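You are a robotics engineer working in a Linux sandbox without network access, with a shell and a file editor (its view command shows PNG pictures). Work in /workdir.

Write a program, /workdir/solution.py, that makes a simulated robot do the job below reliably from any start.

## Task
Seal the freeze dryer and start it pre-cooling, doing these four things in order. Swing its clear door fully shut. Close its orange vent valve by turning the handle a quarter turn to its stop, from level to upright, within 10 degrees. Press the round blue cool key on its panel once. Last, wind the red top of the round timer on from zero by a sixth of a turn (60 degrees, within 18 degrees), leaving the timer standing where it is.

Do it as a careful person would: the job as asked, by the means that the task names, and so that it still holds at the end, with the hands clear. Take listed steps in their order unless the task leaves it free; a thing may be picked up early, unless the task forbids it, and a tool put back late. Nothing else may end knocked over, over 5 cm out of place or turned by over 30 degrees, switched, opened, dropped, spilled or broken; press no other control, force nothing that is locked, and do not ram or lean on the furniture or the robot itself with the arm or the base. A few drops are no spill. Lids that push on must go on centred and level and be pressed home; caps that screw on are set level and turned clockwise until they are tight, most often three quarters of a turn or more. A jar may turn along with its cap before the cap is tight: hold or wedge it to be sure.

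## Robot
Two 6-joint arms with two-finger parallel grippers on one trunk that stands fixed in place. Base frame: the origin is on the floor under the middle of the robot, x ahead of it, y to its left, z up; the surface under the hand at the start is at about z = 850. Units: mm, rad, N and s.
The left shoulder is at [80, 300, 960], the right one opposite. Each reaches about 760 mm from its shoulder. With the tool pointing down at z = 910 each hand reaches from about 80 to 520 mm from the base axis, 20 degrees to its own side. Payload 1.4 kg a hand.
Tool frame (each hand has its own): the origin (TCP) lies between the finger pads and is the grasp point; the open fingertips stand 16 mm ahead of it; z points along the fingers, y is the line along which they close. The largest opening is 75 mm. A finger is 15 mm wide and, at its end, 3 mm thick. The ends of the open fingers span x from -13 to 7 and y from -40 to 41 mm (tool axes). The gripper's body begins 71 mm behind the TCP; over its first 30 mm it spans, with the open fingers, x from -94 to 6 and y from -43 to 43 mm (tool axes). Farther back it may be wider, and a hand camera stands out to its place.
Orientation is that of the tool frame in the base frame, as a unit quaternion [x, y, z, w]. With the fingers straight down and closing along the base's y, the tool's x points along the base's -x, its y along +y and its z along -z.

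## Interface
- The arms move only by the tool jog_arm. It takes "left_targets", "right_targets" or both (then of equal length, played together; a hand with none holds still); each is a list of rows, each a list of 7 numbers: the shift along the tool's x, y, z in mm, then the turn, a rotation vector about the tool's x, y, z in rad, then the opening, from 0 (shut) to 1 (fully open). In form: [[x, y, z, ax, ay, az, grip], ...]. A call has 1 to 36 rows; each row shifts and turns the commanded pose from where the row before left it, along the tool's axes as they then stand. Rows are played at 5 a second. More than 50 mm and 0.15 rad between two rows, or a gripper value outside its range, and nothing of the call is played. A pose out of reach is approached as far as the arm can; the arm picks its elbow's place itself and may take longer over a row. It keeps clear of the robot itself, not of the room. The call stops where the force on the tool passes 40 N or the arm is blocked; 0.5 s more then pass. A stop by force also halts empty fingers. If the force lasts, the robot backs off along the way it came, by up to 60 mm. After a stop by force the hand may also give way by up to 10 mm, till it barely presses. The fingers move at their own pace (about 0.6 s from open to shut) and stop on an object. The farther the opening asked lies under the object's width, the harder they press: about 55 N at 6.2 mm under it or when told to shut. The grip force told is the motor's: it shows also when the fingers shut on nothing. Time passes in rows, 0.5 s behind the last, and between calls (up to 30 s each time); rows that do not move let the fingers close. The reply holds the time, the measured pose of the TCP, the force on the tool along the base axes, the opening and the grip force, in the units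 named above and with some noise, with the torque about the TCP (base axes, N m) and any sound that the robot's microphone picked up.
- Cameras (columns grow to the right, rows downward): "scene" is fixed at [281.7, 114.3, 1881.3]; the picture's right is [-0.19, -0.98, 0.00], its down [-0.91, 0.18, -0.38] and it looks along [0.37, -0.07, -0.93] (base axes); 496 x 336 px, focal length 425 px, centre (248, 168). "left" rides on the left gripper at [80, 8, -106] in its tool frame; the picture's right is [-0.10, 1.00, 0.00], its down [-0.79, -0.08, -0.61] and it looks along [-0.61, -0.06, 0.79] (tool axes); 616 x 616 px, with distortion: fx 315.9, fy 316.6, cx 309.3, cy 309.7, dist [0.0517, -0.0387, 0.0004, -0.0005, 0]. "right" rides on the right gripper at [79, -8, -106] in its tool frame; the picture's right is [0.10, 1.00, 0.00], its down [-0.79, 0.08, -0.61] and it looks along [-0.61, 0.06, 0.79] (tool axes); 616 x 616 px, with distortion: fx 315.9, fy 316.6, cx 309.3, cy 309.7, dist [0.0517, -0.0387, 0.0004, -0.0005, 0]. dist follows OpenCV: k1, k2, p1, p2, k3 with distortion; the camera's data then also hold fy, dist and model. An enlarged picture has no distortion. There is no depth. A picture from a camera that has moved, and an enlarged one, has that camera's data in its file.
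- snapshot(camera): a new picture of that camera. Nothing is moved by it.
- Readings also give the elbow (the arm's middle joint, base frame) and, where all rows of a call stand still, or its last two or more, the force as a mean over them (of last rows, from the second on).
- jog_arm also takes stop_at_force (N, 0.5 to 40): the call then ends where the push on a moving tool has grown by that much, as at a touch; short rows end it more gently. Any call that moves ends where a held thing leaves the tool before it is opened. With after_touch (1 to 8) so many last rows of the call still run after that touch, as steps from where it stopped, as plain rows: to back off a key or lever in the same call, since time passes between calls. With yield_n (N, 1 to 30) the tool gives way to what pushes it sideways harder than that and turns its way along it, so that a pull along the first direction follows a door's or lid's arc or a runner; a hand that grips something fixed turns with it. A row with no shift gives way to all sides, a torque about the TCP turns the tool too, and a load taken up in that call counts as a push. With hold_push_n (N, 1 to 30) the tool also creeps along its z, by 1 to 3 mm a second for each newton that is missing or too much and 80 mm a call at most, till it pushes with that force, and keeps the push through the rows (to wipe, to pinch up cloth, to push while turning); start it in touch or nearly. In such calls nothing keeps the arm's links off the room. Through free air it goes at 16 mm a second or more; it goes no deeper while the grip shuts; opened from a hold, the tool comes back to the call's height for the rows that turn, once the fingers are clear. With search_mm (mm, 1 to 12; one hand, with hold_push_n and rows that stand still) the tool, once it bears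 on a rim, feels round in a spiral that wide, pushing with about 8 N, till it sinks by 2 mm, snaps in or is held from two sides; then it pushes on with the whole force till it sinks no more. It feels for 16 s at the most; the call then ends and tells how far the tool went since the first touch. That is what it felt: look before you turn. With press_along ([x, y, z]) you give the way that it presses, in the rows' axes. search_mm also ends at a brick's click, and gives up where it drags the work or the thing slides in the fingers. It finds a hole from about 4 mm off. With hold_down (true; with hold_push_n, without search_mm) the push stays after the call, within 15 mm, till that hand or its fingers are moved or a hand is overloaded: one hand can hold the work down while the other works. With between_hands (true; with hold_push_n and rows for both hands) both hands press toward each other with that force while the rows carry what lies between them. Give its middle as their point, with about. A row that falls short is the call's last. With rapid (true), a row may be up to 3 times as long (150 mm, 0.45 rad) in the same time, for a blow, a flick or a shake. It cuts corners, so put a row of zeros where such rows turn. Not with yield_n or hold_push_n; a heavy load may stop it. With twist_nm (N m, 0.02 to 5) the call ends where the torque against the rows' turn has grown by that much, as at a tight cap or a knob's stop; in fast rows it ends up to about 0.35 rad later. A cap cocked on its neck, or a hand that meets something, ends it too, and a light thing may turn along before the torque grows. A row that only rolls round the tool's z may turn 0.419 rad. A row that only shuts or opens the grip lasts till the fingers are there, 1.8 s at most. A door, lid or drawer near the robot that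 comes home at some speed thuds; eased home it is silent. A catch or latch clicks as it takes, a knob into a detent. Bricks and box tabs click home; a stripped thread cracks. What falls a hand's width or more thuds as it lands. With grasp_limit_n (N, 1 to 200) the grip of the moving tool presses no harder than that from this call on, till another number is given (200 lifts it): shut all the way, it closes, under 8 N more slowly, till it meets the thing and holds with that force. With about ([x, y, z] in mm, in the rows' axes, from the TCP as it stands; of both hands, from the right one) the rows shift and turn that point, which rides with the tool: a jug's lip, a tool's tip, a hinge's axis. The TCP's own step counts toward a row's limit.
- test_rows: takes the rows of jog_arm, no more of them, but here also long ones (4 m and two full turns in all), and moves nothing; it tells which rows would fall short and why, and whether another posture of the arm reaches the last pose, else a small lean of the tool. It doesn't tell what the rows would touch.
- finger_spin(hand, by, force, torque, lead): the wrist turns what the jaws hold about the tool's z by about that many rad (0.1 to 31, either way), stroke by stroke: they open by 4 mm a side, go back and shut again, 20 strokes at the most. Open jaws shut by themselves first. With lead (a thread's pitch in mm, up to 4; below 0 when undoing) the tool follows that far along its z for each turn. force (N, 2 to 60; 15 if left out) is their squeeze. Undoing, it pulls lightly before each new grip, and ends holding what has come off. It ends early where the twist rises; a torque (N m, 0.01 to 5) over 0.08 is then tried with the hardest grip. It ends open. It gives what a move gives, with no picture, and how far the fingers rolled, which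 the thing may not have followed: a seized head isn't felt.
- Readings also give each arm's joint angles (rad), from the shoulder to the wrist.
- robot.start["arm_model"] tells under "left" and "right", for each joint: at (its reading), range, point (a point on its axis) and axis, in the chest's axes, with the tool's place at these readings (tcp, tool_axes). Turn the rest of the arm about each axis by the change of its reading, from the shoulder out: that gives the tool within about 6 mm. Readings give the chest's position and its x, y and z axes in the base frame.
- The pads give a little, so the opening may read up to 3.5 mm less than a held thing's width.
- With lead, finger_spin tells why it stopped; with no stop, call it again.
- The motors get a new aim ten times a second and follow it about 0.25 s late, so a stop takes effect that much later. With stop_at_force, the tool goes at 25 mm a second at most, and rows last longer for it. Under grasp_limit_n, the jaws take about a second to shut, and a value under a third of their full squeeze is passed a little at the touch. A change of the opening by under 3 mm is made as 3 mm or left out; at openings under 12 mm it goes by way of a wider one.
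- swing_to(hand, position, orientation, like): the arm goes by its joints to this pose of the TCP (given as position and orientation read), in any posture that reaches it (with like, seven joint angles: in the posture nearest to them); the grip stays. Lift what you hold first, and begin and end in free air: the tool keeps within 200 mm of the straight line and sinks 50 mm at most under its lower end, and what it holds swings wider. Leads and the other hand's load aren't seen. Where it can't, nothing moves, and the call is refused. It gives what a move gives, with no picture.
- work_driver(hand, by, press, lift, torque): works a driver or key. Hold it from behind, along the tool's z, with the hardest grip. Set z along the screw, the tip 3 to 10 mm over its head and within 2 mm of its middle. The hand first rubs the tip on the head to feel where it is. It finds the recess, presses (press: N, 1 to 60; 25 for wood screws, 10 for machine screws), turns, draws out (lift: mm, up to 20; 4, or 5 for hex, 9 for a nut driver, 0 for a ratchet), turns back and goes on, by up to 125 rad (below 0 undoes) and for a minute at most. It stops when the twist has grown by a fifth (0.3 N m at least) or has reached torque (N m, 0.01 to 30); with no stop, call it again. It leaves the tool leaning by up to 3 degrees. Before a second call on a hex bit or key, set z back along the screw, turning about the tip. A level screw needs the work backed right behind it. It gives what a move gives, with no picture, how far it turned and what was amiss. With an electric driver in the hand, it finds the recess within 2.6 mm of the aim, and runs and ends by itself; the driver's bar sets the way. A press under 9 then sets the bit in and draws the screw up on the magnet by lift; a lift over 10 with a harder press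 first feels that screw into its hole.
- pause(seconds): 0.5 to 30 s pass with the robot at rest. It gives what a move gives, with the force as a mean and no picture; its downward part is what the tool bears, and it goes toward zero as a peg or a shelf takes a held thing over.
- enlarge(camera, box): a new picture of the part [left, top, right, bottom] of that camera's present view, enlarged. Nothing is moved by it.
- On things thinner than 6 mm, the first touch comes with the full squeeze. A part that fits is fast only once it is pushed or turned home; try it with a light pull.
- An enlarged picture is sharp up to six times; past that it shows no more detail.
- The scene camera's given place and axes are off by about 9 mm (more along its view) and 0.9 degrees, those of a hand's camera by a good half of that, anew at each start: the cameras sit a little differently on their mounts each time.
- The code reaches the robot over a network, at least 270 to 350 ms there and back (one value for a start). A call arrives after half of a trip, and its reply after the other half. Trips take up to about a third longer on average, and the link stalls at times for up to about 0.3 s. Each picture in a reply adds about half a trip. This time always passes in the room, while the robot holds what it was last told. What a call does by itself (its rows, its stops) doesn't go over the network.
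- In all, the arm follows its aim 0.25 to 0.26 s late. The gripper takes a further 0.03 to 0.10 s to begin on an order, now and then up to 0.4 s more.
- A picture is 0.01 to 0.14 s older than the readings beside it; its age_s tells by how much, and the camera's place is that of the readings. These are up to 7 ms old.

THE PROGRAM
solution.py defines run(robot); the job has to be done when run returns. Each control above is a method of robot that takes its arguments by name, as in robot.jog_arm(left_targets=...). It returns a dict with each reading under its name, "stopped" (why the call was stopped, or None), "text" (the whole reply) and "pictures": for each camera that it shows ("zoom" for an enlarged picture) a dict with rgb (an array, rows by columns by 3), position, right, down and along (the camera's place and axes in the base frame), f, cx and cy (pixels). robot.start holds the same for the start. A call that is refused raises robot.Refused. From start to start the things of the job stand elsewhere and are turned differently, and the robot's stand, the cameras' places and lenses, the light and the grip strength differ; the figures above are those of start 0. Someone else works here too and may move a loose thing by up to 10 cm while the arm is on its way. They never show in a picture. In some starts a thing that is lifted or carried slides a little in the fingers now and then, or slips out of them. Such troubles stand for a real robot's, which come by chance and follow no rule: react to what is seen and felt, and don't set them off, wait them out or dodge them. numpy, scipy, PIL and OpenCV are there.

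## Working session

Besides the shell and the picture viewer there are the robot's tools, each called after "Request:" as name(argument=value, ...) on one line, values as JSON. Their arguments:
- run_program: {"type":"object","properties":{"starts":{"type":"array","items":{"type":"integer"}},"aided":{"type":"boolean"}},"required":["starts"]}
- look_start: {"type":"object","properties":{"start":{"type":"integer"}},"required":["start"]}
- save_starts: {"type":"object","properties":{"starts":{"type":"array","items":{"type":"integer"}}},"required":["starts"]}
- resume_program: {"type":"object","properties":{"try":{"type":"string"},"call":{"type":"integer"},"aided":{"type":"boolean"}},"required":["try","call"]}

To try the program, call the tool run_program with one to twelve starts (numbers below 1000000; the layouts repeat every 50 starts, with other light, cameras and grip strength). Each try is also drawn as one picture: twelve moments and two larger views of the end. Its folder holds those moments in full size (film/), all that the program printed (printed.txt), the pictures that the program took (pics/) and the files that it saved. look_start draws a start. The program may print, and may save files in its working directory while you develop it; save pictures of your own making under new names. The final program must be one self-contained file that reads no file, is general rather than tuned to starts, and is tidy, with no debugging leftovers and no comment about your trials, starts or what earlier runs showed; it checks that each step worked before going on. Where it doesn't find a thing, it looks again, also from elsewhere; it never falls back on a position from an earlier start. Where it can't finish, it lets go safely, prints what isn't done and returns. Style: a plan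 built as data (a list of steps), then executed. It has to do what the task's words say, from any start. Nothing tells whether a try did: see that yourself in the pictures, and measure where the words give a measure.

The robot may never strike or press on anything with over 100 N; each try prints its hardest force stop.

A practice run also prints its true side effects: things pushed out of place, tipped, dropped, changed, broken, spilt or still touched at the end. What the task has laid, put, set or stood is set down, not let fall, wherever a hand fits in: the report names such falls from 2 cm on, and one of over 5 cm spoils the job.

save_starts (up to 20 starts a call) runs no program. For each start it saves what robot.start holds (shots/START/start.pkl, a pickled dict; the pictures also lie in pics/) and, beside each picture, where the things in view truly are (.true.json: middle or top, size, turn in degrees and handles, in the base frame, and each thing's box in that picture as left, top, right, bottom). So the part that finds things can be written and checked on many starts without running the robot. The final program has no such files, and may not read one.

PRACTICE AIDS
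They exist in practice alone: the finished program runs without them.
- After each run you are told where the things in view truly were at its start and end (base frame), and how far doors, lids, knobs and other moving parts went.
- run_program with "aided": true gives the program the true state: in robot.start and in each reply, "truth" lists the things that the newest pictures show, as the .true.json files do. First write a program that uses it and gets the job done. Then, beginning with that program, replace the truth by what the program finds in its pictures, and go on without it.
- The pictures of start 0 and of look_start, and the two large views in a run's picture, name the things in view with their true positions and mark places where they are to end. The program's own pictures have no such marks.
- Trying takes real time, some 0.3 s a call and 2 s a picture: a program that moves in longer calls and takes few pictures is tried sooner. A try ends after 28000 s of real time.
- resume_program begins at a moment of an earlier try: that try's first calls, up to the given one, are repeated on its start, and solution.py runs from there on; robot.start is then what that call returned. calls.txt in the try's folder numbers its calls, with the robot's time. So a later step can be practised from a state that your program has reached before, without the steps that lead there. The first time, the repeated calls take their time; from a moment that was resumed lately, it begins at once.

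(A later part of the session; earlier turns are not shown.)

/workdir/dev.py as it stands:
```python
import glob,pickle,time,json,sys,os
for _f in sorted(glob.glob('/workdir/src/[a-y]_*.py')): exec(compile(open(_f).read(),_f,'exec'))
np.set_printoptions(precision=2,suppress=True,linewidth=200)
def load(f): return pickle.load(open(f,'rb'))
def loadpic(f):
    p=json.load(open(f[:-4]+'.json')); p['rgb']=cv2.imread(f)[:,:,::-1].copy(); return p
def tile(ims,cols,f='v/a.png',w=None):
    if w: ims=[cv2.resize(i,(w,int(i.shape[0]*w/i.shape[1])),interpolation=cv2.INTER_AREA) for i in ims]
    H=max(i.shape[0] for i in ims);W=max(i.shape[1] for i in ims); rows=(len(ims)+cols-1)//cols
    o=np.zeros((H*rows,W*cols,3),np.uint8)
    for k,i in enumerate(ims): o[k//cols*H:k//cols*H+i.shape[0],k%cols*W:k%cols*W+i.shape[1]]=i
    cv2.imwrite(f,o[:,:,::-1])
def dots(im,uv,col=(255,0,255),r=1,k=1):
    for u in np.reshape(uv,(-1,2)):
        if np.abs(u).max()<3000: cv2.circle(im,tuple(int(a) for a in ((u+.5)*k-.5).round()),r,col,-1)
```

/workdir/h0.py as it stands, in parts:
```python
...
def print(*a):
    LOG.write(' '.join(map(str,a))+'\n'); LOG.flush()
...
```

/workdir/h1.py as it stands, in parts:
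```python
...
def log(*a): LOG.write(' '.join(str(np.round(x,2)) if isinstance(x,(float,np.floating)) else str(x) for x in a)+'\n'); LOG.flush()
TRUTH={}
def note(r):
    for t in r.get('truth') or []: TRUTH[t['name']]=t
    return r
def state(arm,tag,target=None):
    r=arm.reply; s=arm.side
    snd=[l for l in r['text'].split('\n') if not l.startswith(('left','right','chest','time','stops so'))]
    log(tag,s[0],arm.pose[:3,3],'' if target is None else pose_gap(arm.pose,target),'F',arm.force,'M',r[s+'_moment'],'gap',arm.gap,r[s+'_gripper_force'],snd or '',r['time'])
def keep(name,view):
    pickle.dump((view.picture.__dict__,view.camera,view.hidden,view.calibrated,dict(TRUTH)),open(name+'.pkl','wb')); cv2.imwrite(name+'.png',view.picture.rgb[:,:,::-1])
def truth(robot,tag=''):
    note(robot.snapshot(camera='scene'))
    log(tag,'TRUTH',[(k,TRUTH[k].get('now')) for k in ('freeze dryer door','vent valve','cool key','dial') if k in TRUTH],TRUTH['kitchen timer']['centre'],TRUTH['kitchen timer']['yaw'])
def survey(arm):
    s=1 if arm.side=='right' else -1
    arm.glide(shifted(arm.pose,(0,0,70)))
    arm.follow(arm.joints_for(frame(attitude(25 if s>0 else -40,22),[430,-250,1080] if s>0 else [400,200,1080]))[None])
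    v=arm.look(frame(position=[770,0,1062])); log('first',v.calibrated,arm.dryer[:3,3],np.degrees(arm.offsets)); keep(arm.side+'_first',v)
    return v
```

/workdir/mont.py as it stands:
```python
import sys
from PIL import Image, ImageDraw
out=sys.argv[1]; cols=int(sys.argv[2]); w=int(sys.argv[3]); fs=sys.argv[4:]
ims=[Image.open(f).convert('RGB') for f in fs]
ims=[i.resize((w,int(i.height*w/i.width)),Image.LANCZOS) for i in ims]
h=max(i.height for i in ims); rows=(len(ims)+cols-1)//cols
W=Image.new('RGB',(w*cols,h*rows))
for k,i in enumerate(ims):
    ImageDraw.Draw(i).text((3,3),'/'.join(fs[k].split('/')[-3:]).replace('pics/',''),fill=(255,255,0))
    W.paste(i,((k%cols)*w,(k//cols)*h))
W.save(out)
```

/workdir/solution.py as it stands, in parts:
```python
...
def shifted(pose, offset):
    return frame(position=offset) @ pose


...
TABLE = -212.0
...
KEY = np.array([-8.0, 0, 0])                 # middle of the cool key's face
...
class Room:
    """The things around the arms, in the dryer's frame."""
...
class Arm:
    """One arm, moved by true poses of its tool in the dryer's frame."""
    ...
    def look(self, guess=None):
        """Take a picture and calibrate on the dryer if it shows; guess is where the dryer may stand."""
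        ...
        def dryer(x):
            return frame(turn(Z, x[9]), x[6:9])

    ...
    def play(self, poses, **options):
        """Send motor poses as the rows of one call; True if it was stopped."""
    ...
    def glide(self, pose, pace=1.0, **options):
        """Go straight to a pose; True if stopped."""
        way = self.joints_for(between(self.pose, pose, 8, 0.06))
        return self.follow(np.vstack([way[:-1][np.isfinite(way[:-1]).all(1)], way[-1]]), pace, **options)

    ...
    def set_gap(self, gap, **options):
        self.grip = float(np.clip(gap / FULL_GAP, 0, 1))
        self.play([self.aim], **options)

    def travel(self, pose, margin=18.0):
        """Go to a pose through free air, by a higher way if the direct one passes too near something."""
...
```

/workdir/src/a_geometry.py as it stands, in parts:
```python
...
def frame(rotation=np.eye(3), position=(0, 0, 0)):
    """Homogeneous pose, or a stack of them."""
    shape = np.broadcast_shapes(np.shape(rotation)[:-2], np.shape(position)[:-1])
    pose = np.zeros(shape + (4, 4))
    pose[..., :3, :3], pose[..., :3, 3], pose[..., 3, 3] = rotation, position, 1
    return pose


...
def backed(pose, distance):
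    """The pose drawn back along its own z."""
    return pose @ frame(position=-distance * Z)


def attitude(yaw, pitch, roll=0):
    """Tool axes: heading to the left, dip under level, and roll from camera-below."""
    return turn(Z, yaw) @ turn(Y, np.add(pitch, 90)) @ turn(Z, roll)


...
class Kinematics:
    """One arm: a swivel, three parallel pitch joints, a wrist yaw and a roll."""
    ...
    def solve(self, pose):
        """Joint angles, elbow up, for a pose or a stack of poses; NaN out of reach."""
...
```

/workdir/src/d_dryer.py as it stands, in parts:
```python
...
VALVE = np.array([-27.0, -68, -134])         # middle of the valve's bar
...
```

```bash
cd /workdir/runs/010_start12 && cat log.txt | cut -c1-220; python3 ../../mont.py ../../v/a.png 4 460 door_shut.png left_back.png valve0.png valve1.png valve2.png valve3.png valve4.png key0.png; tail -12 calls.txt
```

```text
first True [ 804.8  -31.9 1062.7] [-0.2 -0.4  1.  -0.8 -0.2  1. ]
view r [-170.1 -109.6  -19.9] [-0.1  0.4  0.1 -0.3 -0.5  0.7] F [-4.9 -2.  -1.4] M [0.0, 0.07, 0.05] gap 75.1 0.1  17.2
True [ 804.1  -30.1 1062.4] [-0.2  0.4 -0.3  0.2 -0.4  0.4]
view r [-150.2 -109.5  -40.1] [-0.2  0.5 -0.1  0.6  0.6  0.2] F [-3.8  0.4  1. ] M [-0.01, -0.02, -0.01] gap 75.1 0.0  24.7
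True [ 805.6  -31.2 1062.5] [-0.1  0.9 -1.2  1.  -0.1  0.4]
first True [ 801.   -29.  1062.2] [ 0.9 -0.   0.2 -0.1  1.3 -2.5]
pre l [-159.4  230.8   -9.7] [-0.6 -0.5  2.3 -1.  -0.7  0.2] F [-3.3  0.9 -0.2] M [0.02, 0.07, -0.04] gap 0.0 38.2  54.1
push12 l [-73.3 159.1  -9.7] [-1.5  1.5  2.3 -0.6 -0.3 -0.1] F [-7.7  3.  -0.8] M [0.0, -0.04, -0.05] gap 0.0 37.6  64.5
push2 l [-44.4 150.4  -8.5] [-0.7  0.5  3.5 -0.3 -0.8 -0. ] F [-8.9  3.3 -1.2] M [-0.07, -0.09, -0.05] gap 0.0 37.7 ['heard: click'] 70.0
released TRUTH [('freeze dryer door', 0.0), ('vent valve', 90.0), ('cool key', -0.0), ('dial', 0.0)] [542.0, -46.0, 867.0] 58.0
at valve r [ -37.7  -67.6 -130.9] [-0.7  0.4  3.1 -0.3 -1.4 -0.5] F [-7.9 -3.8  0.7] M [0.0, -0.03, -0.04] gap 36.0 0.0  104.2
grip r [ -36.6  -67.6 -128.6] [ 0.4  0.4  5.4  0.8 -1.5 -0.5] F [-6.9 -2.   1.2] M [0.04, -0.42, 0.09] gap 23.8 27.1  112.6
turn r [ -36.7  -65.7 -127.3] [ 0.3  2.3  6.7 -3.7 -4.8  2.9] F [-12.   -3.7   0.1] M [-0.08, -0.71, 0.06] gap 23.5 26.2  115.3
 TRUTH [('freeze dryer door', 0.0), ('vent valve', 76.9), ('cool key', -0.0), ('dial', 0.0)] [542.0, -46.0, 867.0] 58.0
turn r [ -36.5  -63.4 -123.9] [ 0.5  4.6 10.1 -0.6 -4.6  1.8] F [-4.9 -0.8  1.9] M [-0.08, -0.33, 0.01] gap 22.4 26.5  119.1
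 TRUTH [('freeze dryer door', 0.0), ('vent valve', 57.1), ('cool key', -0.0), ('dial', 0.0)] [542.0, -46.0, 867.0] 58.0
turn r [ -36.5  -62.4 -121.1] [ 0.5  5.6 12.9 -1.3 -6.4  1.5] F [-14.4  -3.2   0.5] M [-0.11, -0.6, -0.06] gap 20.7 23.6  122.3
 TRUTH [('freeze dryer door', 0.0), ('vent valve', 48.4), ('cool key', -0.0), ('dial', 0.0)] [542.0, -46.0, 867.0] 58.0
 TRUTH [('freeze dryer door', 0.0), ('vent valve', 48.4), ('cool key', -0.0), ('dial', 0.0)] [542.0, -46.0, 867.0] 58.0
at valve r [ -37.3  -68.2 -130.1] [-0.3 -0.2  3.9  0.3 -0.7  0.3] F [-9.7 -2.5  1. ] M [0.02, -0.05, 0.02] gap 69.7 0.1  152.9
grip r [ -37.2  -68.9 -131. ] [-0.2 -0.9  3.  -0.1 -0.4 -0.4] F [-1.9  0.   0.4] M [-0.05, 0.14, 0.02] gap 44.5 25.1  154.9
 TRUTH [('freeze dryer door', 0.0), ('vent valve', 48.5), ('cool key', -0.0), ('dial', 0.0)] [542.0, -46.0, 867.0] 58.0
turn r [ -36.1  -68.4 -130.8] [ 0.9 -0.4  3.2 -8.  -8.4  9.3] F [ 5.7 -1.1 -1.3] M [-0.16, -0.76, 0.53] gap 45.2 27.5  158.0
 TRUTH [('freeze dryer door', 0.0), ('vent valve', 36.3), ('cool key', -0.0), ('dial', 0.0)] [542.0, -46.0, 867.0] 58.0
turn r [ -34.4  -68.1 -129.9] [ 2.6 -0.1  4.1 -9.1 -9.8  4.8] F [15.2  0.7 -0.1] M [-0.18, -0.71, 0.53] gap 46.6 27.2  161.3
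 TRUTH [('freeze dryer door', 0.0), ('vent valve', 21.9), ('cool key', -0.0), ('dial', 0.0)] [542.0, -46.0, 867.0] 58.0
turn r [ -33.6  -68.6 -130.3] [ 3.4 -0.6  3.7 -6.7 -9.1  0.2] F [16.2  3.5 -0.7] M [-0.18, -0.67, 0.28] gap 47.9 27.6  164.8
 TRUTH [('freeze dryer door', 0.0), ('vent valve', 6.3), ('cool key', -0.0), ('dial', 0.0)] [542.0, -46.0, 867.0] 58.0
turn r [ -33.7  -68.6 -131.2] [  3.3  -0.6   2.8  -8.8 -10.2   0.3] F [ 7.7  2.1 -0.5] M [-0.27, -0.9, 0.09] gap 47.9 26.2  167.3
 TRUTH [('freeze dryer door', 0.0), ('vent valve', -0.0), ('cool key', -0.0), ('dial', 0.0)] [542.0, -46.0, 867.0] 58.0
turn r [ -34.   -70.2 -131.2] [  3.   -2.2   2.8 -17.3 -12.3   1.2] F [12.4  2.4  0.7] M [-0.79, -0.62, 0.37] gap 49.0 26.8  170.6
 TRUTH [('freeze dryer door', 0.0), ('vent valve', -0.0), ('cool key', -0.0), ('dial', 0.0)] [542.0, -46.0, 867.0] 58.0
 TRUTH [('freeze dryer door', 0.0), ('vent valve', 8.1), ('cool key', -0.0), ('dial', 0.0)] [542.0, -46.0, 867.0] 58.0
65 170.6 s jog_arm
66 170.9 s snapshot
67 173.1 s jog_arm
68 174.3 s jog_arm
69 180.6 s jog_arm
70 180.9 s snapshot
71 182.9 s pause
72 183.2 s snapshot
73 188.7 s jog_arm
74 190.5 s pause
75 190.8 s snapshot
76 192.6 s jog_arm
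```

View /workdir/v/a.png

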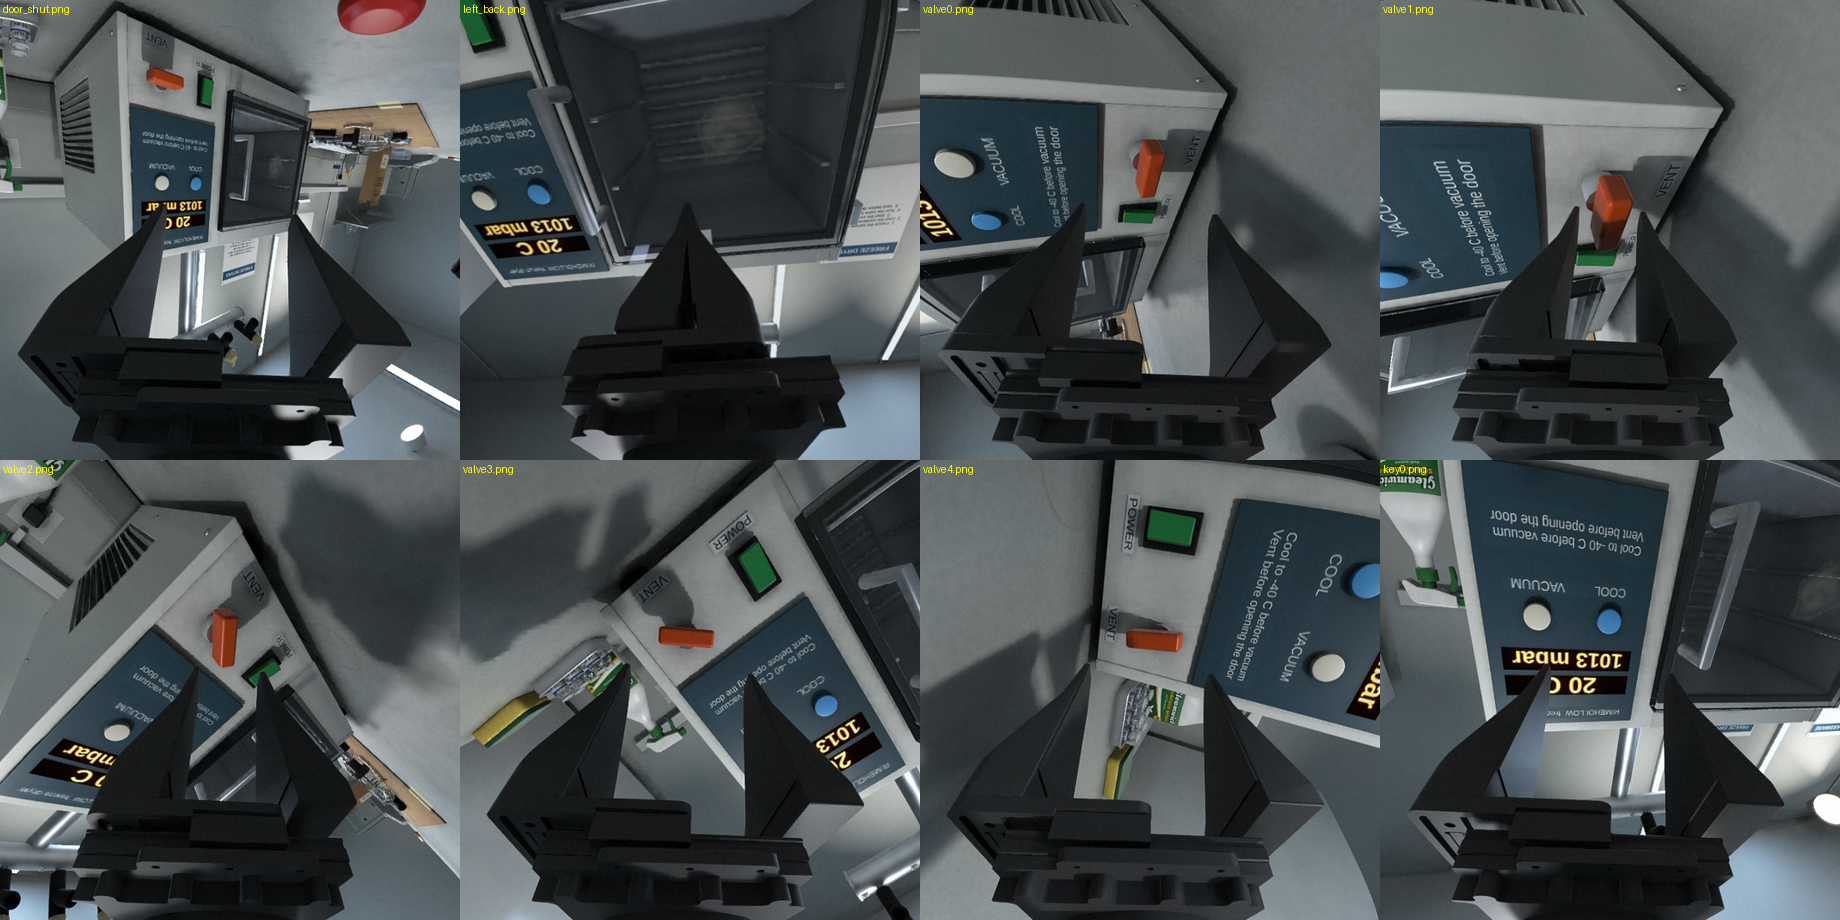

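```bash
cd /workdir && cat > r1.py <<'EOF'
exec(open('dev.py').read())
s=load('shots/12/start.pkl')
K={side:Kinematics(s,side) for side in ('left','right')}
print(K['right'].low,K['right'].high); print(K['right'].points, K['right'].wrist,K['right'].tool)
for D in ((800,-32),(750,68),(750,-32)):
  print(D)
  for side in ('right','left'):
    for pitch in (-20,-10,0,10,20):
        row=[]
        for yaw in ((0,10,20,30,40) if side=='right' else (0,-10,-20,-30,-40)):
            P=backed(frame(attitude(yaw,pitch),[D[0]-8,D[1],1062]),16-6)
            row.append(K[side].solve(P)[2])
        print(side,pitch,np.array(row))
for n in range(20):
    t={x['name']:x for x in json.load(open(f'shots/{n}/pics/000_scene.true.json'))['things']}
    D=np.array(t['vent valve']['pivot'])-[-14,-68,-134]; c=np.array(t['kitchen timer']['centre'])
    print(n,D[:2],c[:2],(c-D)[:2],'rel valve',(c-D-VALVE)[:2],round(np.hypot(c[0]-80,c[1]+300)),round(np.hypot(c[0]-80,c[1]-300)),t['kitchen timer']['yaw'])
EOF
python3 r1.py
```

```text
[-2.58 -1.54  0.03 -1.54  0.03 -2.06] [3.02 2.06 3.05 1.54 3.11 2.06]
[[  60.1 -300.   918.9]
 [  80.1 -300.1  959.8]
 [ 198.9 -300.6 1195.5]
 [ 440.9 -301.8 1124.5]
 [ 480.6 -302.  1050.6]
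 [ 441.1 -302.  1015.2]] [ 441.05 -301.75 1050.54] [[  -1.     -0.      0.    397.3 ]
 [  -0.      1.     -0.01 -303.  ]
 [  -0.     -0.01   -1.    884.1 ]
 [   0.      0.      0.      1.  ]]
(800, -32)
right -20 [ nan  nan 0.48 0.29  nan]
right -10 [ nan  nan 0.34  nan  nan]
right 0 [nan nan nan nan nan]
right 10 [nan nan nan nan nan]
right 20 [nan nan nan nan nan]
left -20 [nan nan nan nan nan]
left -10 [nan nan nan nan nan]
left 0 [nan nan nan nan nan]
left 10 [nan nan nan nan nan]
left 20 [nan nan nan nan nan]
(750, 68)
right -20 [ nan  nan 0.54 0.6  0.47]
right -10 [ nan  nan 0.45 0.52 0.32]
right 0 [nan nan nan nan nan]
right 10 [nan nan nan nan nan]
right 20 [nan nan nan nan nan]
left -20 [1.12 1.21 1.23 1.2  1.09]
left -10 [1.09 1.18 1.2  1.16 1.06]
left 0 [0.94 1.04 1.06 1.02 0.91]
left 10 [0.56 0.73 0.76 0.7  0.47]
left 20 [nan nan nan nan nan]
(750, -32)
right -20 [0.96 1.08 1.13 1.1  1.01]
right -10 [0.93 1.05 1.09 1.07 0.98]
right 0 [0.74 0.89 0.94 0.91 0.8 ]
right 10 [ nan 0.41 0.55 0.48  nan]
right 20 [nan nan nan nan nan]
left -20 [0.29 0.73 0.84 0.85 0.76]
left -10 [ nan 0.68 0.8  0.81 0.72]
left 0 [ nan  nan 0.53 0.55 0.3 ]
left 10 [nan nan nan nan nan]
left 20 [nan nan nan nan nan]
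0 [800. -32.] [657.  19.] [-143.   51.] rel valve [-116.  119.] 659 642 -146.0
1 [750. -32.] [576.  27.] [-174.   59.] rel valve [-147.  127.] 594 566 172.0
2 [750. -82.] [ 576. -217.] [-174. -135.] rel valve [-147.  -67.] 503 716 -29.0
3 [750. -32.] [561. -30.] [-189.    2.] rel valve [-162.   70.] 552 583 -89.0
4 [750. -32.] [ 373. -140.] [-377. -108.] rel valve [-350.  -40.] 334 529 -33.0
5 [750.  68.] [ 360. -122.] [-390. -190.] rel valve [-363. -122.] 332 506 60.0
6 [750. -32.] [ 357. -129.] [-393.  -97.] rel valve [-366.  -29.] 326 511 -60.0
7 [750. -32.] [ 551. -157.] [-199. -125.] rel valve [-172.  -57.] 492 656 162.0
8 [750. -32.] [423. -34.] [-327.   -2.] rel valve [-300.   66.] 434 479 7.0
9 [750.  18.] [ 402. -146.] [-348. -164.] rel valve [-321.  -96.] 357 550 -98.0
10 [750. -32.] [ 600. -126.] [-150.  -94.] rel valve [-123.  -26.] 548 672 -136.0
11 [800. -32.] [691.  11.] [-109.   43.] rel valve [-82. 111.] 686 676 131.0
12 [800. -32.] [542. -46.] [-258.  -14.] rel valve [-231.   54.] 527 577 58.0
13 [800. -32.] [ 657. -149.] [-143. -117.] rel valve [-116.  -49.] 596 731 32.0
14 [750. -32.] [509.  -3.] [-241.   29.] rel valve [-214.   97.] 522 525 102.0
15 [750. -32.] [ 700. -120.] [-50. -88.] rel valve [-23. -20.] 646 749 178.0
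16 [750. -82.] [ 417. -362.] [-333. -280.] rel valve [-306. -212.] 343 743 139.0
17 [800. -32.] [ 582. -214.] [-218. -182.] rel valve [-191. -114.] 509 718 -59.0
18 [750.  68.] [ 474. -144.] [-276. -212.] rel valve [-249. -144.] 424 594 62.0
19 [750. -32.] [ 470. -174.] [-280. -142.] rel valve [-253.  -74.] 410 614 37.0
```

```bash
cd /workdir && cat > r2.py <<'EOF'
exec(open('dev.py').read())
s=load('shots/12/start.pkl')
K={side:Kinematics(s,side) for side in ('left','right')}
k=K['right']
best=[]
for yaw,pitch,roll in product(range(0,41,5),range(-30,6,5),range(-110,111,22)):
    P=backed(frame(attitude(yaw,pitch,roll),[792,-32,1062]),16-6); q=k.solve(P)
    if np.isfinite(q).all(): best.append((q[2],yaw,pitch,roll))
print(sorted(best)[::-1][:12])
for d in range(0,14,2): print(d,k.solve(backed(frame(attitude(20,-18,0),[792,-32,1062]),16-d)))
print('timer: steepest pitch for sweep 70 / 36, bend>0.45')
for dist in range(300,720,20):
    c=np.array([80+dist*np.cos(.3),-300+dist*np.sin(.3),900]); out=[]
    for sweep in (70,36,20):
        ok=None
        for pitch in range(90,10,-2):
            for mid in (0,5,-5,10,-10):
                q=k.solve(frame(attitude(17+mid+np.linspace(-sweep/2,sweep/2,5),pitch),c))
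                if np.isfinite(q).all() and (q[:,2]>0.45).all() and (q>k.low+.04).all() and (q<k.high-.04).all(): ok=(pitch,mid); break
            if ok: break
        out.append(ok)
    print(dist,out)
EOF
python3 r2.py
cat > e8.py <<'EOF'
def run(robot):
    note(robot.start); room=Room(); R=Arm(robot,'right',room)
    D=np.array(TRUTH['vent valve']['pivot'])-[-14,-68,-134]; room.timer=np.array(TRUTH['kitchen timer']['centre'])-D; room.door_angles=[40]
    survey(R)
    for P in (frame(attitude(15,25),[-170,-110,-20]),frame(attitude(15,15,80),[-150,-110,-40])):
        R.travel(P); state(R,'view',P); v=R.look(); log(v.calibrated,R.dryer[:3,3],np.degrees(R.offsets))
    def kp(back): return backed(frame(attitude(20,-18),KEY),16+back)
    R.travel(kp(90)); keep('key0',R.look()); R.set_gap(0); R.glide(kp(25),0.5); keep('key1',R.look())
    for b in (10,4,1,-1,-3,-5):
        R.glide(kp(b),0.3); state(R,'key%d'%b,kp(b)); truth(robot)
    keep('key1b',R.look())
    R.glide(kp(90),0.5); state(R,'off'); R.set_gap(75); truth(robot); keep('key2',R.look())
    robot.pause(seconds=10); keep('key3',R.look())
    c=np.r_[room.timer[:2],TABLE+52]
    def tp(a,back=0,down=0): return shifted(backed(frame(attitude(29+32-a,64),c),back),(0,0,-down))
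    R.travel(tp(32,130)); keep('t0',R.look()); R.travel(tp(0,70)); keep('t1',R.look())
    R.glide(tp(0,35),0.5); keep('t2',R.look()); 
    R.glide(tp(0),0.4); state(R,'at',tp(0)); keep('t3',R.look()); truth(robot)
    R.set_gap(0,grasp_limit_n=20); state(R,'grip',tp(0)); keep('t4',R.look()); truth(robot)
    for a in (20,40,60):
        R.glide(tp(a,0,3),0.5); state(R,'turn',tp(a)); truth(robot)
    keep('t5',R.look())
    R.set_gap(75); state(R,'open'); truth(robot); R.glide(tp(60,70),0.5); keep('t6',R.look()); truth(robot)
    R.travel(tp(0,70)); keep('t7',R.look())
    for i in range(3): state(R,'wait'); R.reply=robot.pause(seconds=20); truth(robot)
EOF
cat src/[a-y]_*.py h1.py e8.py > solution.py
```

```text
[(np.float64(0.5295272038390628), 35, -10, -88), (np.float64(0.5293278954408391), 5, -10, 88), (np.float64(0.5287250304951634), 35, -5, -110), (np.float64(0.5282387773966573), 5, -5, 110), (np.float64(0.5210607396977234), 10, -5, 110), (np.float64(0.5205500868388047), 35, -5, -88), (np.float64(0.5197733555655901), 5, -5, 88), (np.float64(0.5195491082218462), 30, -5, -110), (np.float64(0.5185247290361721), 35, -10, -66), (np.float64(0.5171348157525171), 5, -10, 66), (np.float64(0.5155995181148341), 10, -10, 66), (np.float64(0.5146224930790382), 10, -10, 88)]
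0 [ 0.35  1.25  0.63 -0.63  1.57 -0.  ]
2 [ 0.35  1.27  0.59 -0.61  1.57 -0.  ]
4 [ 0.35  1.29  0.55 -0.58  1.57 -0.  ]
6 [ 0.35  1.32  0.49 -0.55  1.57 -0.  ]
8 [ 0.35  1.35  0.42 -0.52  1.57 -0.  ]
10 [ 0.35  1.42  0.28 -0.44  1.57 -0.  ]
12 [ 0.35   nan   nan   nan  1.57 -0.  ]
timer: steepest pitch for sweep 70 / 36, bend>0.45
300 [(90, 0), (90, 0), (90, 0)]
320 [(90, 0), (90, 0), (90, 0)]
340 [(90, 0), (90, 0), (90, 0)]
360 [(90, 0), (90, 0), (90, 0)]
380 [(90, 0), (90, 0), (90, 0)]
400 [(90, 0), (90, 0), (90, 0)]
420 [(90, 0), (90, 0), (90, 0)]
440 [(88, 0), (88, 0), (88, 0)]
460 [(84, 0), (84, 0), (84, 0)]
480 [(78, 0), (78, 0), (78, 0)]
500 [(72, 0), (74, 0), (74, 0)]
520 [(68, 0), (70, 0), (70, 0)]
540 [(62, 0), (64, 0), (64, 0)]
560 [(56, 0), (60, 0), (60, 0)]
580 [(52, 0), (54, 0), (56, 0)]
600 [(46, 0), (50, 0), (52, 0)]
620 [(40, 0), (46, 0), (46, 0)]
640 [(34, 0), (40, 0), (42, 0)]
660 [(28, 0), (36, 0), (36, 0)]
680 [(22, 0), (30, 0), (32, 0)]
700 [(12, 0), (24, 0), (26, 0)]
```

Request:
run_program(starts=[12], aided=true)

```text
start 12: the program crashed; ended at 60 s after 27 calls; force stops 3, the hardest at 54 N; side effects: dryer cool key is still touched; picture: runs/011_start12/film.png
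truly, at the start (base frame, mm): freeze dryer door middle [700.0, 179.0, 1030.0], turned to 40.0 degrees (shut 0.0, open 115.0); vent valve middle [775.0, -100.0, 928.0], turned to 90.0 degrees (shut 0.0, open 90.0); cool key middle [796.0, -32.0, 1062.0], slid to -0.0 (shut 0.0, open 2.0); dial middle [542.0, -46.0, 898.0], turned to 0.0 degrees (shut 0.0, open 355.0); kitchen timer middle [542.0, -46.0, 867.0], turned 58.0 degrees; left cupboard door middle [429.0, 264.0, 460.0], turned to 0.0 degrees (shut 0.0, open 108.0); right cupboard door middle [429.0, -164.0, 460.0], turned to 0.0 degrees (shut 0.0, open 108.0)
truly, at the end (base frame, mm): freeze dryer door middle [700.0, 179.0, 1030.0], turned to 40.0 degrees (shut 0.0, open 115.0); vent valve middle [775.0, -100.0, 928.0], turned to 90.0 degrees (shut 0.0, open 90.0); cool key middle [797.0, -32.0, 1062.0], slid to 1.6 (shut 0.0, open 2.0); dial middle [542.0, -46.0, 898.0], turned to 0.0 degrees (shut 0.0, open 355.0); vacuum key middle [796.0, -94.0, 1062.0], slid to -0.0 (shut 0.0, open 2.0); freeze dryer power switch middle [793.0, -20.0, 920.0], turned to -11.0 degrees (shut 11.0, open -11.0); kitchen timer middle [542.0, -46.0, 867.0], turned 58.0 degrees; empty glass vial middle [930.0, -236.0, 874.0], turned -90.0 degrees; empty glass vial middle [970.0, -236.0, 874.0], turned -90.0 degrees; empty glass vial middle [930.0, -270.0, 874.0], turned -90.0 degrees; empty vial tray middle [950.0, -270.0, 861.0], turned -90.0 degrees; empty glass vial middle [970.0, -270.0, 874.0], turned -90.0 degrees; empty glass vial middle [930.0, -304.0, 874.0], turned -90.0 degrees; empty glass vial middle [970.0, -304.0, 874.0], turned -90.0 degrees; left cupboard door middle [429.0, 264.0, 460.0], turned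 to 0.0 degrees (shut 0.0, open 108.0); spray bottle middle [1110.0, -300.0, 985.0], turned -90.0 degrees
truly, parts that move: freeze dryer door turns from 0 (shut) to 115 (open) degrees: 40 at the start, 40 to 40 on the way, 40 at the end; vent valve turns from 0 (shut) to 90 (open) degrees: 90 at the start, 90 to 90 on the way, 90 at the end; cool key slides from 0 (shut) to 2 (open) mm: -0 at the start, -0 to 1.6 on the way, 1.6 at the end; dial turns from 0 (shut) to 355 (open) degrees: 0 at the start, 0 to 0 on the way, 0 at the end; left cupboard door turns from 0 (shut) to 108 (open) degrees: 0 at the start, 0 to 0 on the way, 0 at the end; right cupboard door turns from 0 (shut) to 108 (open) degrees: 0 at the start, 0 to 0 on the way, 0 at the end; vacuum key slides from 0 (shut) to 2 (open) mm: -0 at the start, -0 to -0 on the way, -0 at the end; freeze dryer power switch turns from 11 (shut) to -11 (open) degrees: -11 at the start, -11 to -11 on the way, -11 at the end
Traceback (most recent call last):
  File "solution.py", line 712, in run
    R.glide(kp(b),0.3); state(R,'key%d'%b,kp(b)); truth(robot)
    ~~~~~~~^^^^^^^^^^^
  File "solution.py", line 635, in glide
    return self.follow(np.vstack([way[:-1][np.isfinite(way[:-1]).all(1)], way[-1]]), pace, **options)
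           ~~~~~~~~~~~^^^^^^^^^^^^^^^^^^^^^^^^^^^^^^^^^^^^^^^^^^^^^^^^^^^^^^^^^^^^^^^^^^^^^^^^^^^^^^^
  File "solution.py", line 608, in follow
    raise Unfinished("a pose is out of the arm's reach")
<run_path>.Unfinished: a pose is out of the arm's reach
```

```bash
cd /workdir/runs/011_start12 && cat log.txt | cut -c1-320; python3 ../../mont.py ../../v/a.png 3 616 key0.png key1.png film/11*; cat calls.txt | tail -18
```

```text
first True [ 805.   -31.6 1062.6] [-0.2 -0.3  0.9 -0.7 -0.2  1. ]
view r [-168.7 -109.5  -17.3] [ 1.3  0.5  2.7  0.5 -1.4  0.9] F [-5.  -2.  -1.6] M [0.01, 0.0, 0.06] gap 75.1 0.1  17.2
True [ 804.   -30.2 1062.4] [-0.2  0.4 -0.3  0.1 -0.4  0.4]
view r [-149.8 -109.4  -39.4] [ 0.2  0.6  0.6 -0.1 -0.9  0.6] F [0.4 0.3 2.4] M [-0.04, 0.04, 0.01] gap 75.1 0.0  24.6
True [ 805.7  -31.5 1062.5] [-0.1  0.9 -1.2  1.  -0.1  0.4]
key10 r [-31.   -8.8  -5.9] [ 0.2 -0.4  2.1 -0.1 -0.3 -0.2] F [-9.3 -2.6  1. ] M [0.01, -0.12, 0.0] gap 0.0 38.9  49.3
 TRUTH [('freeze dryer door', 40.0), ('vent valve', 90.0), ('cool key', -0.0), ('dial', 0.0)] [542.0, -46.0, 867.0] 58.0
key4 r [-25.6  -6.7  -3.8] [ 0.2 -0.2  2.4 -0.1 -0.3 -0.2] F [-20.4  -6.9  -0.5] M [-0.03, 0.01, 0.01] gap 0.0 38.3 ['heard: click'] 52.6
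 TRUTH [('freeze dryer door', 40.0), ('vent valve', 90.0), ('cool key', 1.5), ('dial', 0.0)] [542.0, -46.0, 867.0] 58.0
key1 r [-26.   -4.9  -3.3] [-2.8  0.6  2.   0.5 -1.4 -0.4] F [-12.3  -4.6  -1.8] M [-0.06, 0.17, -0.04] gap 0.0 0.1 ['stopped in row 5 (right hand): the force on the tool passed its limit at 47 N (the readings are from after the stop); the commanded pose is now the measured one'] 54.8
 TRUTH [('freeze dryer door', 40.0), ('vent valve', 90.0), ('cool key', 1.5), ('dial', 0.0)] [542.0, -46.0, 867.0] 58.0
key-1 r [-25.6  -3.6  -2.9] [-4.2  1.3  1.8  0.  -0.2 -0.8] F [-6.3 -2.  -2.6] M [-0.08, 0.34, -0.03] gap 0.0 0.1 ['stopped in row 6 (right hand): the force on the tool passed its limit at 46 N (the readings are from after the stop); the commanded pose is now the measured one'] 57.3
 TRUTH [('freeze dryer door', 40.0), ('vent valve', 90.0), ('cool key', 1.6), ('dial', 0.0)] [542.0, -46.0, 867.0] 58.0
key-3 r [-25.5  -3.9  -3.1] [-5.9  0.3  1.   0.2 -0.5 -1.3] F [-12.   -4.4  -2.1] M [-0.08, 0.29, -0.06] gap 0.0 0.0 ['stopped in row 6 (right hand): the force on the tool passed its limit at 54 N (the readings are from after the stop); the commanded pose is now the measured one'] 59.6
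 TRUTH [('freeze dryer door', 40.0), ('vent valve', 90.0), ('cool key', 1.6), ('dial', 0.0)] [542.0, -46.0, 867.0] 58.0
10 26.8 s snapshot
11 32.9 s jog_arm
12 34.7 s pause
13 35.1 s snapshot
14 36.8 s jog_arm
15 42.8 s jog_arm
16 44.6 s pause
17 45.0 s snapshot
18 49.3 s jog_arm
19 49.6 s snapshot
20 52.6 s jog_arm
21 53.0 s snapshot
22 54.8 s jog_arm
23 55.1 s snapshot
24 57.3 s jog_arm
25 57.6 s snapshot
26 59.6 s jog_arm
27 60.0 s snapshot
```

View /workdir/v/a.png

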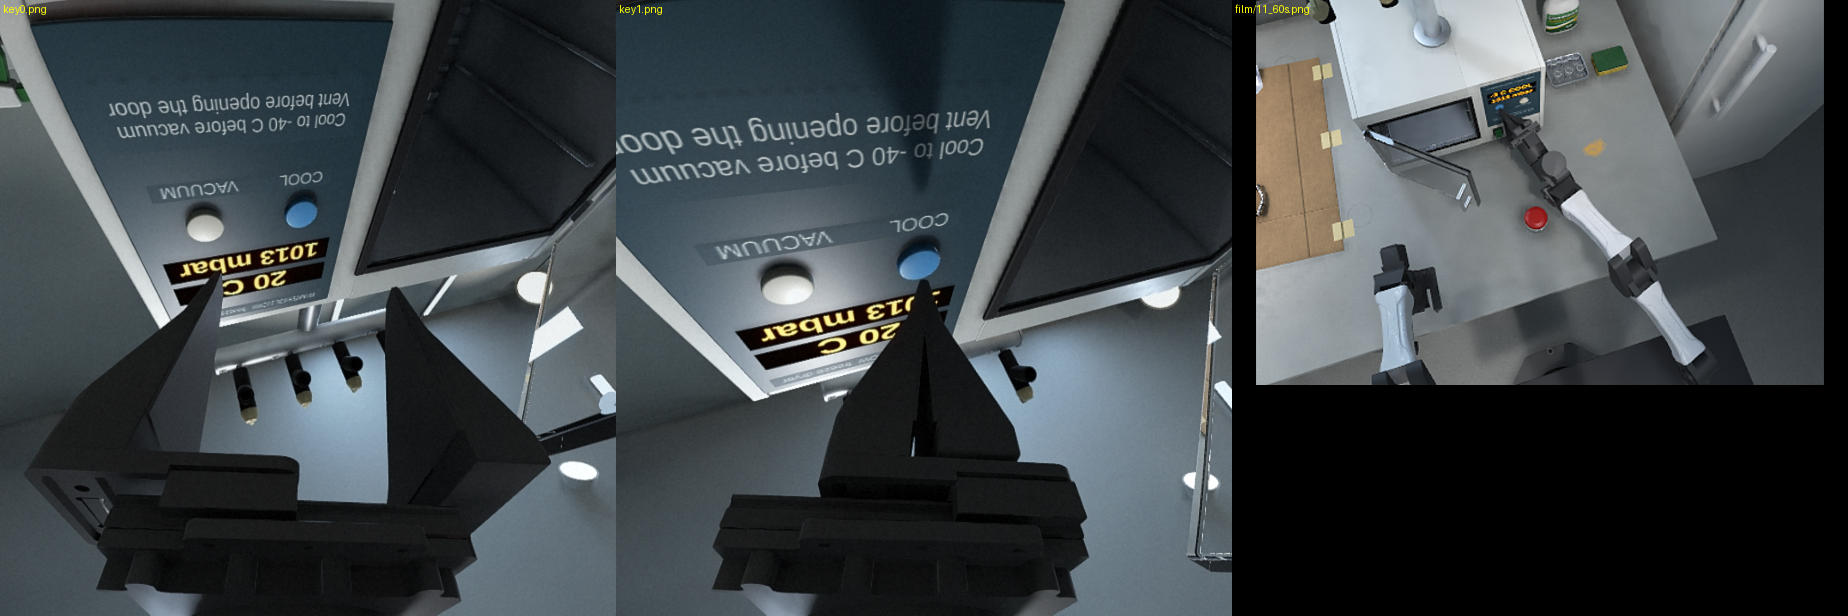

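```bash
cd /workdir && python3 - <<'EOF'
s=open('e8.py').read()
s=s.replace("""    for b in (10,4,1,-1,-3,-5):
        R.glide(kp(b),0.3); state(R,'key%d'%b,kp(b)); truth(robot)
    keep('key1b',R.look())
""","""    R.glide(kp(14),0.3); state(R,'pre',kp(14))
    for b in np.arange(12.5,-4,-1.5):
        R.play([R.aim@frame(position=1.5*Z)]); state(R,'key%.1f'%b,kp(b)); truth(robot)
        if 'click' in R.reply['text'] or R.reply['stopped']: break
""")
open('e8.py','w').write(s)
EOF
cat src/[a-y]_*.py h1.py e8.py > solution.py
```

```text
(no output)
```

Request:
run_program(starts=[12], aided=true)

```text
start 12: the program ran to its end; ended at 211 s after 80 calls; force stops 0; side effects: none; picture: runs/012_start12/film.png
truly, at the start (base frame, mm): freeze dryer door middle [700.0, 179.0, 1030.0], turned to 40.0 degrees (shut 0.0, open 115.0); vent valve middle [775.0, -100.0, 928.0], turned to 90.0 degrees (shut 0.0, open 90.0); cool key middle [796.0, -32.0, 1062.0], slid to -0.0 (shut 0.0, open 2.0); dial middle [542.0, -46.0, 898.0], turned to 0.0 degrees (shut 0.0, open 355.0); kitchen timer middle [542.0, -46.0, 867.0], turned 58.0 degrees; left cupboard door middle [429.0, 264.0, 460.0], turned to 0.0 degrees (shut 0.0, open 108.0); right cupboard door middle [429.0, -164.0, 460.0], turned to 0.0 degrees (shut 0.0, open 108.0)
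truly, at the end (base frame, mm): freeze dryer door middle [700.0, 179.0, 1030.0], turned to 40.0 degrees (shut 0.0, open 115.0); vent valve middle [775.0, -100.0, 928.0], turned to 90.0 degrees (shut 0.0, open 90.0); cool key middle [796.0, -32.0, 1062.0], slid to -0.0 (shut 0.0, open 2.0); dial middle [544.0, -47.0, 898.0], turned to 7.5 degrees (shut 0.0, open 355.0); kitchen timer middle [544.0, -47.0, 867.0], turned 10.0 degrees; freeze dryer power switch middle [793.0, -20.0, 920.0], turned to -11.0 degrees (shut 11.0, open -11.0); vacuum key middle [796.0, -94.0, 1062.0], slid to -0.0 (shut 0.0, open 2.0); left cupboard door middle [429.0, 264.0, 460.0], turned to 0.0 degrees (shut 0.0, open 108.0); empty glass vial middle [930.0, -236.0, 874.0], turned -90.0 degrees
truly, parts that move: freeze dryer door turns from 0 (shut) to 115 (open) degrees: 40 at the start, 40 to 40 on the way, 40 at the end; vent valve turns from 0 (shut) to 90 (open) degrees: 90 at the start, 90 to 90 on the way, 90 at the end; cool key slides from 0 (shut) to 2 (open) mm: -0 at the start, -0 to 1.5 on the way, -0 at the end; dial turns from 0 (shut) to 355 (open) degrees: 0 at the start, 0 to 15.6 on the way, 7.5 at the end; left cupboard door turns from 0 (shut) to 108 (open) degrees: 0 at the start, 0 to 0 on the way, 0 at the end; right cupboard door turns from 0 (shut) to 108 (open) degrees: 0 at the start, 0 to 0 on the way, 0 at the end; vacuum key slides from 0 (shut) to 2 (open) mm: -0 at the start, -0 to -0 on the way, -0 at the end; freeze dryer power switch turns from 11 (shut) to -11 (open) degrees: -11 at the start, -11 to -11 on the way, -11 at the end
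```

```bash
cd /workdir/runs/012_start12 && tail -n +6 log.txt | sed "s/('freeze dryer door', 40.0), ('vent valve', 90.0), //" | cut -c1-220; python3 ../../mont.py ../../v/a.png 4 460 key2.png t0.png t1.png t2.png t3.png t5.png t6.png t7.png
```

```text
pre r [-34.6 -10.4  -5.8] [ 0.2 -0.6  3.4  0.3 -1.6  0.3] F [-8.  -3.7  1. ] M [0.0, -0.04, 0.04] gap 0.0 38.2  48.8
key12.5 r [-33.2  -9.2  -6.1] [ 0.2  0.1  2.7 -0.  -1.4 -0.1] F [-15.6  -5.4   1.1] M [0.09, -0.09, 0.02] gap 0.0 38.4  49.8
 TRUTH [('cool key', -0.0), ('dial', 0.0)] [542.0, -46.0, 867.0] 58.0
key11.0 r [-32.   -9.5  -5.3] [ 0.2 -0.7  3.   0.3 -1.6  0.3] F [-10.5  -3.1   0.4] M [0.02, -0.08, -0.01] gap 0.0 38.5  51.3
 TRUTH [('cool key', -0.0), ('dial', 0.0)] [542.0, -46.0, 867.0] 58.0
key9.5 r [-30.5  -9.   -5.7] [ 0.3 -0.7  2.2 -0.   0.1  0.2] F [-16.2  -4.8  -0.2] M [0.02, -0.07, -0.03] gap 0.0 38.5  52.9
 TRUTH [('cool key', -0.0), ('dial', 0.0)] [542.0, -46.0, 867.0] 58.0
key8.0 r [-29.3  -8.7  -4.6] [ 0.1 -0.8  2.8  0.  -0.2  0.3] F [-17.7  -5.8   0. ] M [0.05, -0.11, -0.04] gap 0.0 38.2  54.4
 TRUTH [('cool key', -0.0), ('dial', 0.0)] [542.0, -46.0, 867.0] 58.0
key6.5 r [-28.1  -8.7  -4. ] [ 0.  -1.3  3.   0.  -0.2  0.3] F [-14.4  -4.9   0.3] M [0.01, -0.11, -0.05] gap 0.0 38.2  55.9
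 TRUTH [('cool key', -0.0), ('dial', 0.0)] [542.0, -46.0, 867.0] 58.0
key5.0 r [-26.4  -7.9  -3.8] [ 0.3 -1.1  2.7  0.  -0.2  0.3] F [-11.8  -4.7  -0.8] M [0.01, -0.08, 0.01] gap 0.0 38.7 ['heard: click'] 57.4
 TRUTH [('cool key', 1.5), ('dial', 0.0)] [542.0, -46.0, 867.0] 58.0
off r [-102.   -34.   -34.1]  F [ 5.4  2.  -1.3] M [0.02, 0.08, 0.02] gap 0.0 38.5  68.4
 TRUTH [('cool key', -0.0), ('dial', 0.0)] [542.0, -46.0, 867.0] 58.0
at r [-258.6  -14.1 -159.2] [-0.6 -0.1  0.8 -0.3  0.3  0.4] F [-5.6 -3.1 -0.8] M [0.05, 0.03, 0.02] gap 74.8 0.0  112.0
 TRUTH [('cool key', -0.0), ('dial', 2.1)] [542.0, -46.0, 867.0] 58.0
grip r [-258.8  -12.2 -159.6] [-0.8  1.8  0.4  1.   0.6  0.2] F [7.9 3.4 3.3] M [-0.1, 0.1, 0.03] gap 61.2 20.6  116.7
 TRUTH [('cool key', -0.0), ('dial', 2.2)] [547.0, -49.0, 867.0] 56.0
turn r [-257.5  -17.  -159. ] [ 0.5 -3.   1.   0.  -0.1  0.1] F [6.8 3.8 2.3] M [0.03, 0.15, 0.05] gap 61.2 20.1  123.0
 TRUTH [('cool key', -0.0), ('dial', 3.9)] [547.0, -53.0, 867.0] 38.0
turn r [-259.1  -15.1 -160. ] [-1.1 -1.1  0.  -1.   1.   1.1] F [-8.2 -5.4 -0.8] M [0.02, 0.12, 0.09] gap 61.2 19.7  126.8
 TRUTH [('cool key', -0.0), ('dial', 11.6)] [545.0, -51.0, 867.0] 26.0
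turn r [-259.8  -13.1 -160.1] [-1.8  0.9 -0.1  0.   1.7  2.2] F [-2.2 -1.6  0.4] M [0.06, 0.02, 0.08] gap 61.2 19.8  130.5
 TRUTH [('cool key', -0.0), ('dial', 15.5)] [544.0, -47.0, 867.0] 11.0
open r [-259.7  -13.  -160.4]  F [-6.1 -5.1 -1.8] M [0.04, 0.04, 0.1] gap 75.1 0.2  134.4
 TRUTH [('cool key', -0.0), ('dial', 15.2)] [544.0, -47.0, 867.0] 10.0
 TRUTH [('cool key', -0.0), ('dial', 14.6)] [544.0, -47.0, 867.0] 10.0
wait r [-272.9  -41.6  -97.7]  F [-3.8 -1.7 -1.7] M [-0.05, -0.03, -0.04] gap 75.1 0.0  146.5
 TRUTH [('cool key', -0.0), ('dial', 11.8)] [544.0, -47.0, 867.0] 10.0
wait r [-272.3  -41.9  -97.5]  F [-3.  -1.5 -1.5] M [0.0, -0.01, 0.03] gap 75.1 0.1  168.0
 TRUTH [('cool key', -0.0), ('dial', 9.7)] [544.0, -47.0, 867.0] 10.0
wait r [-271.9  -42.1  -97.4]  F [-2.7 -0.3  0. ] M [-0.03, -0.02, -0.03] gap 75.1 0.0  189.4
 TRUTH [('cool key', -0.0), ('dial', 7.5)] [544.0, -47.0, 867.0] 10.0
```

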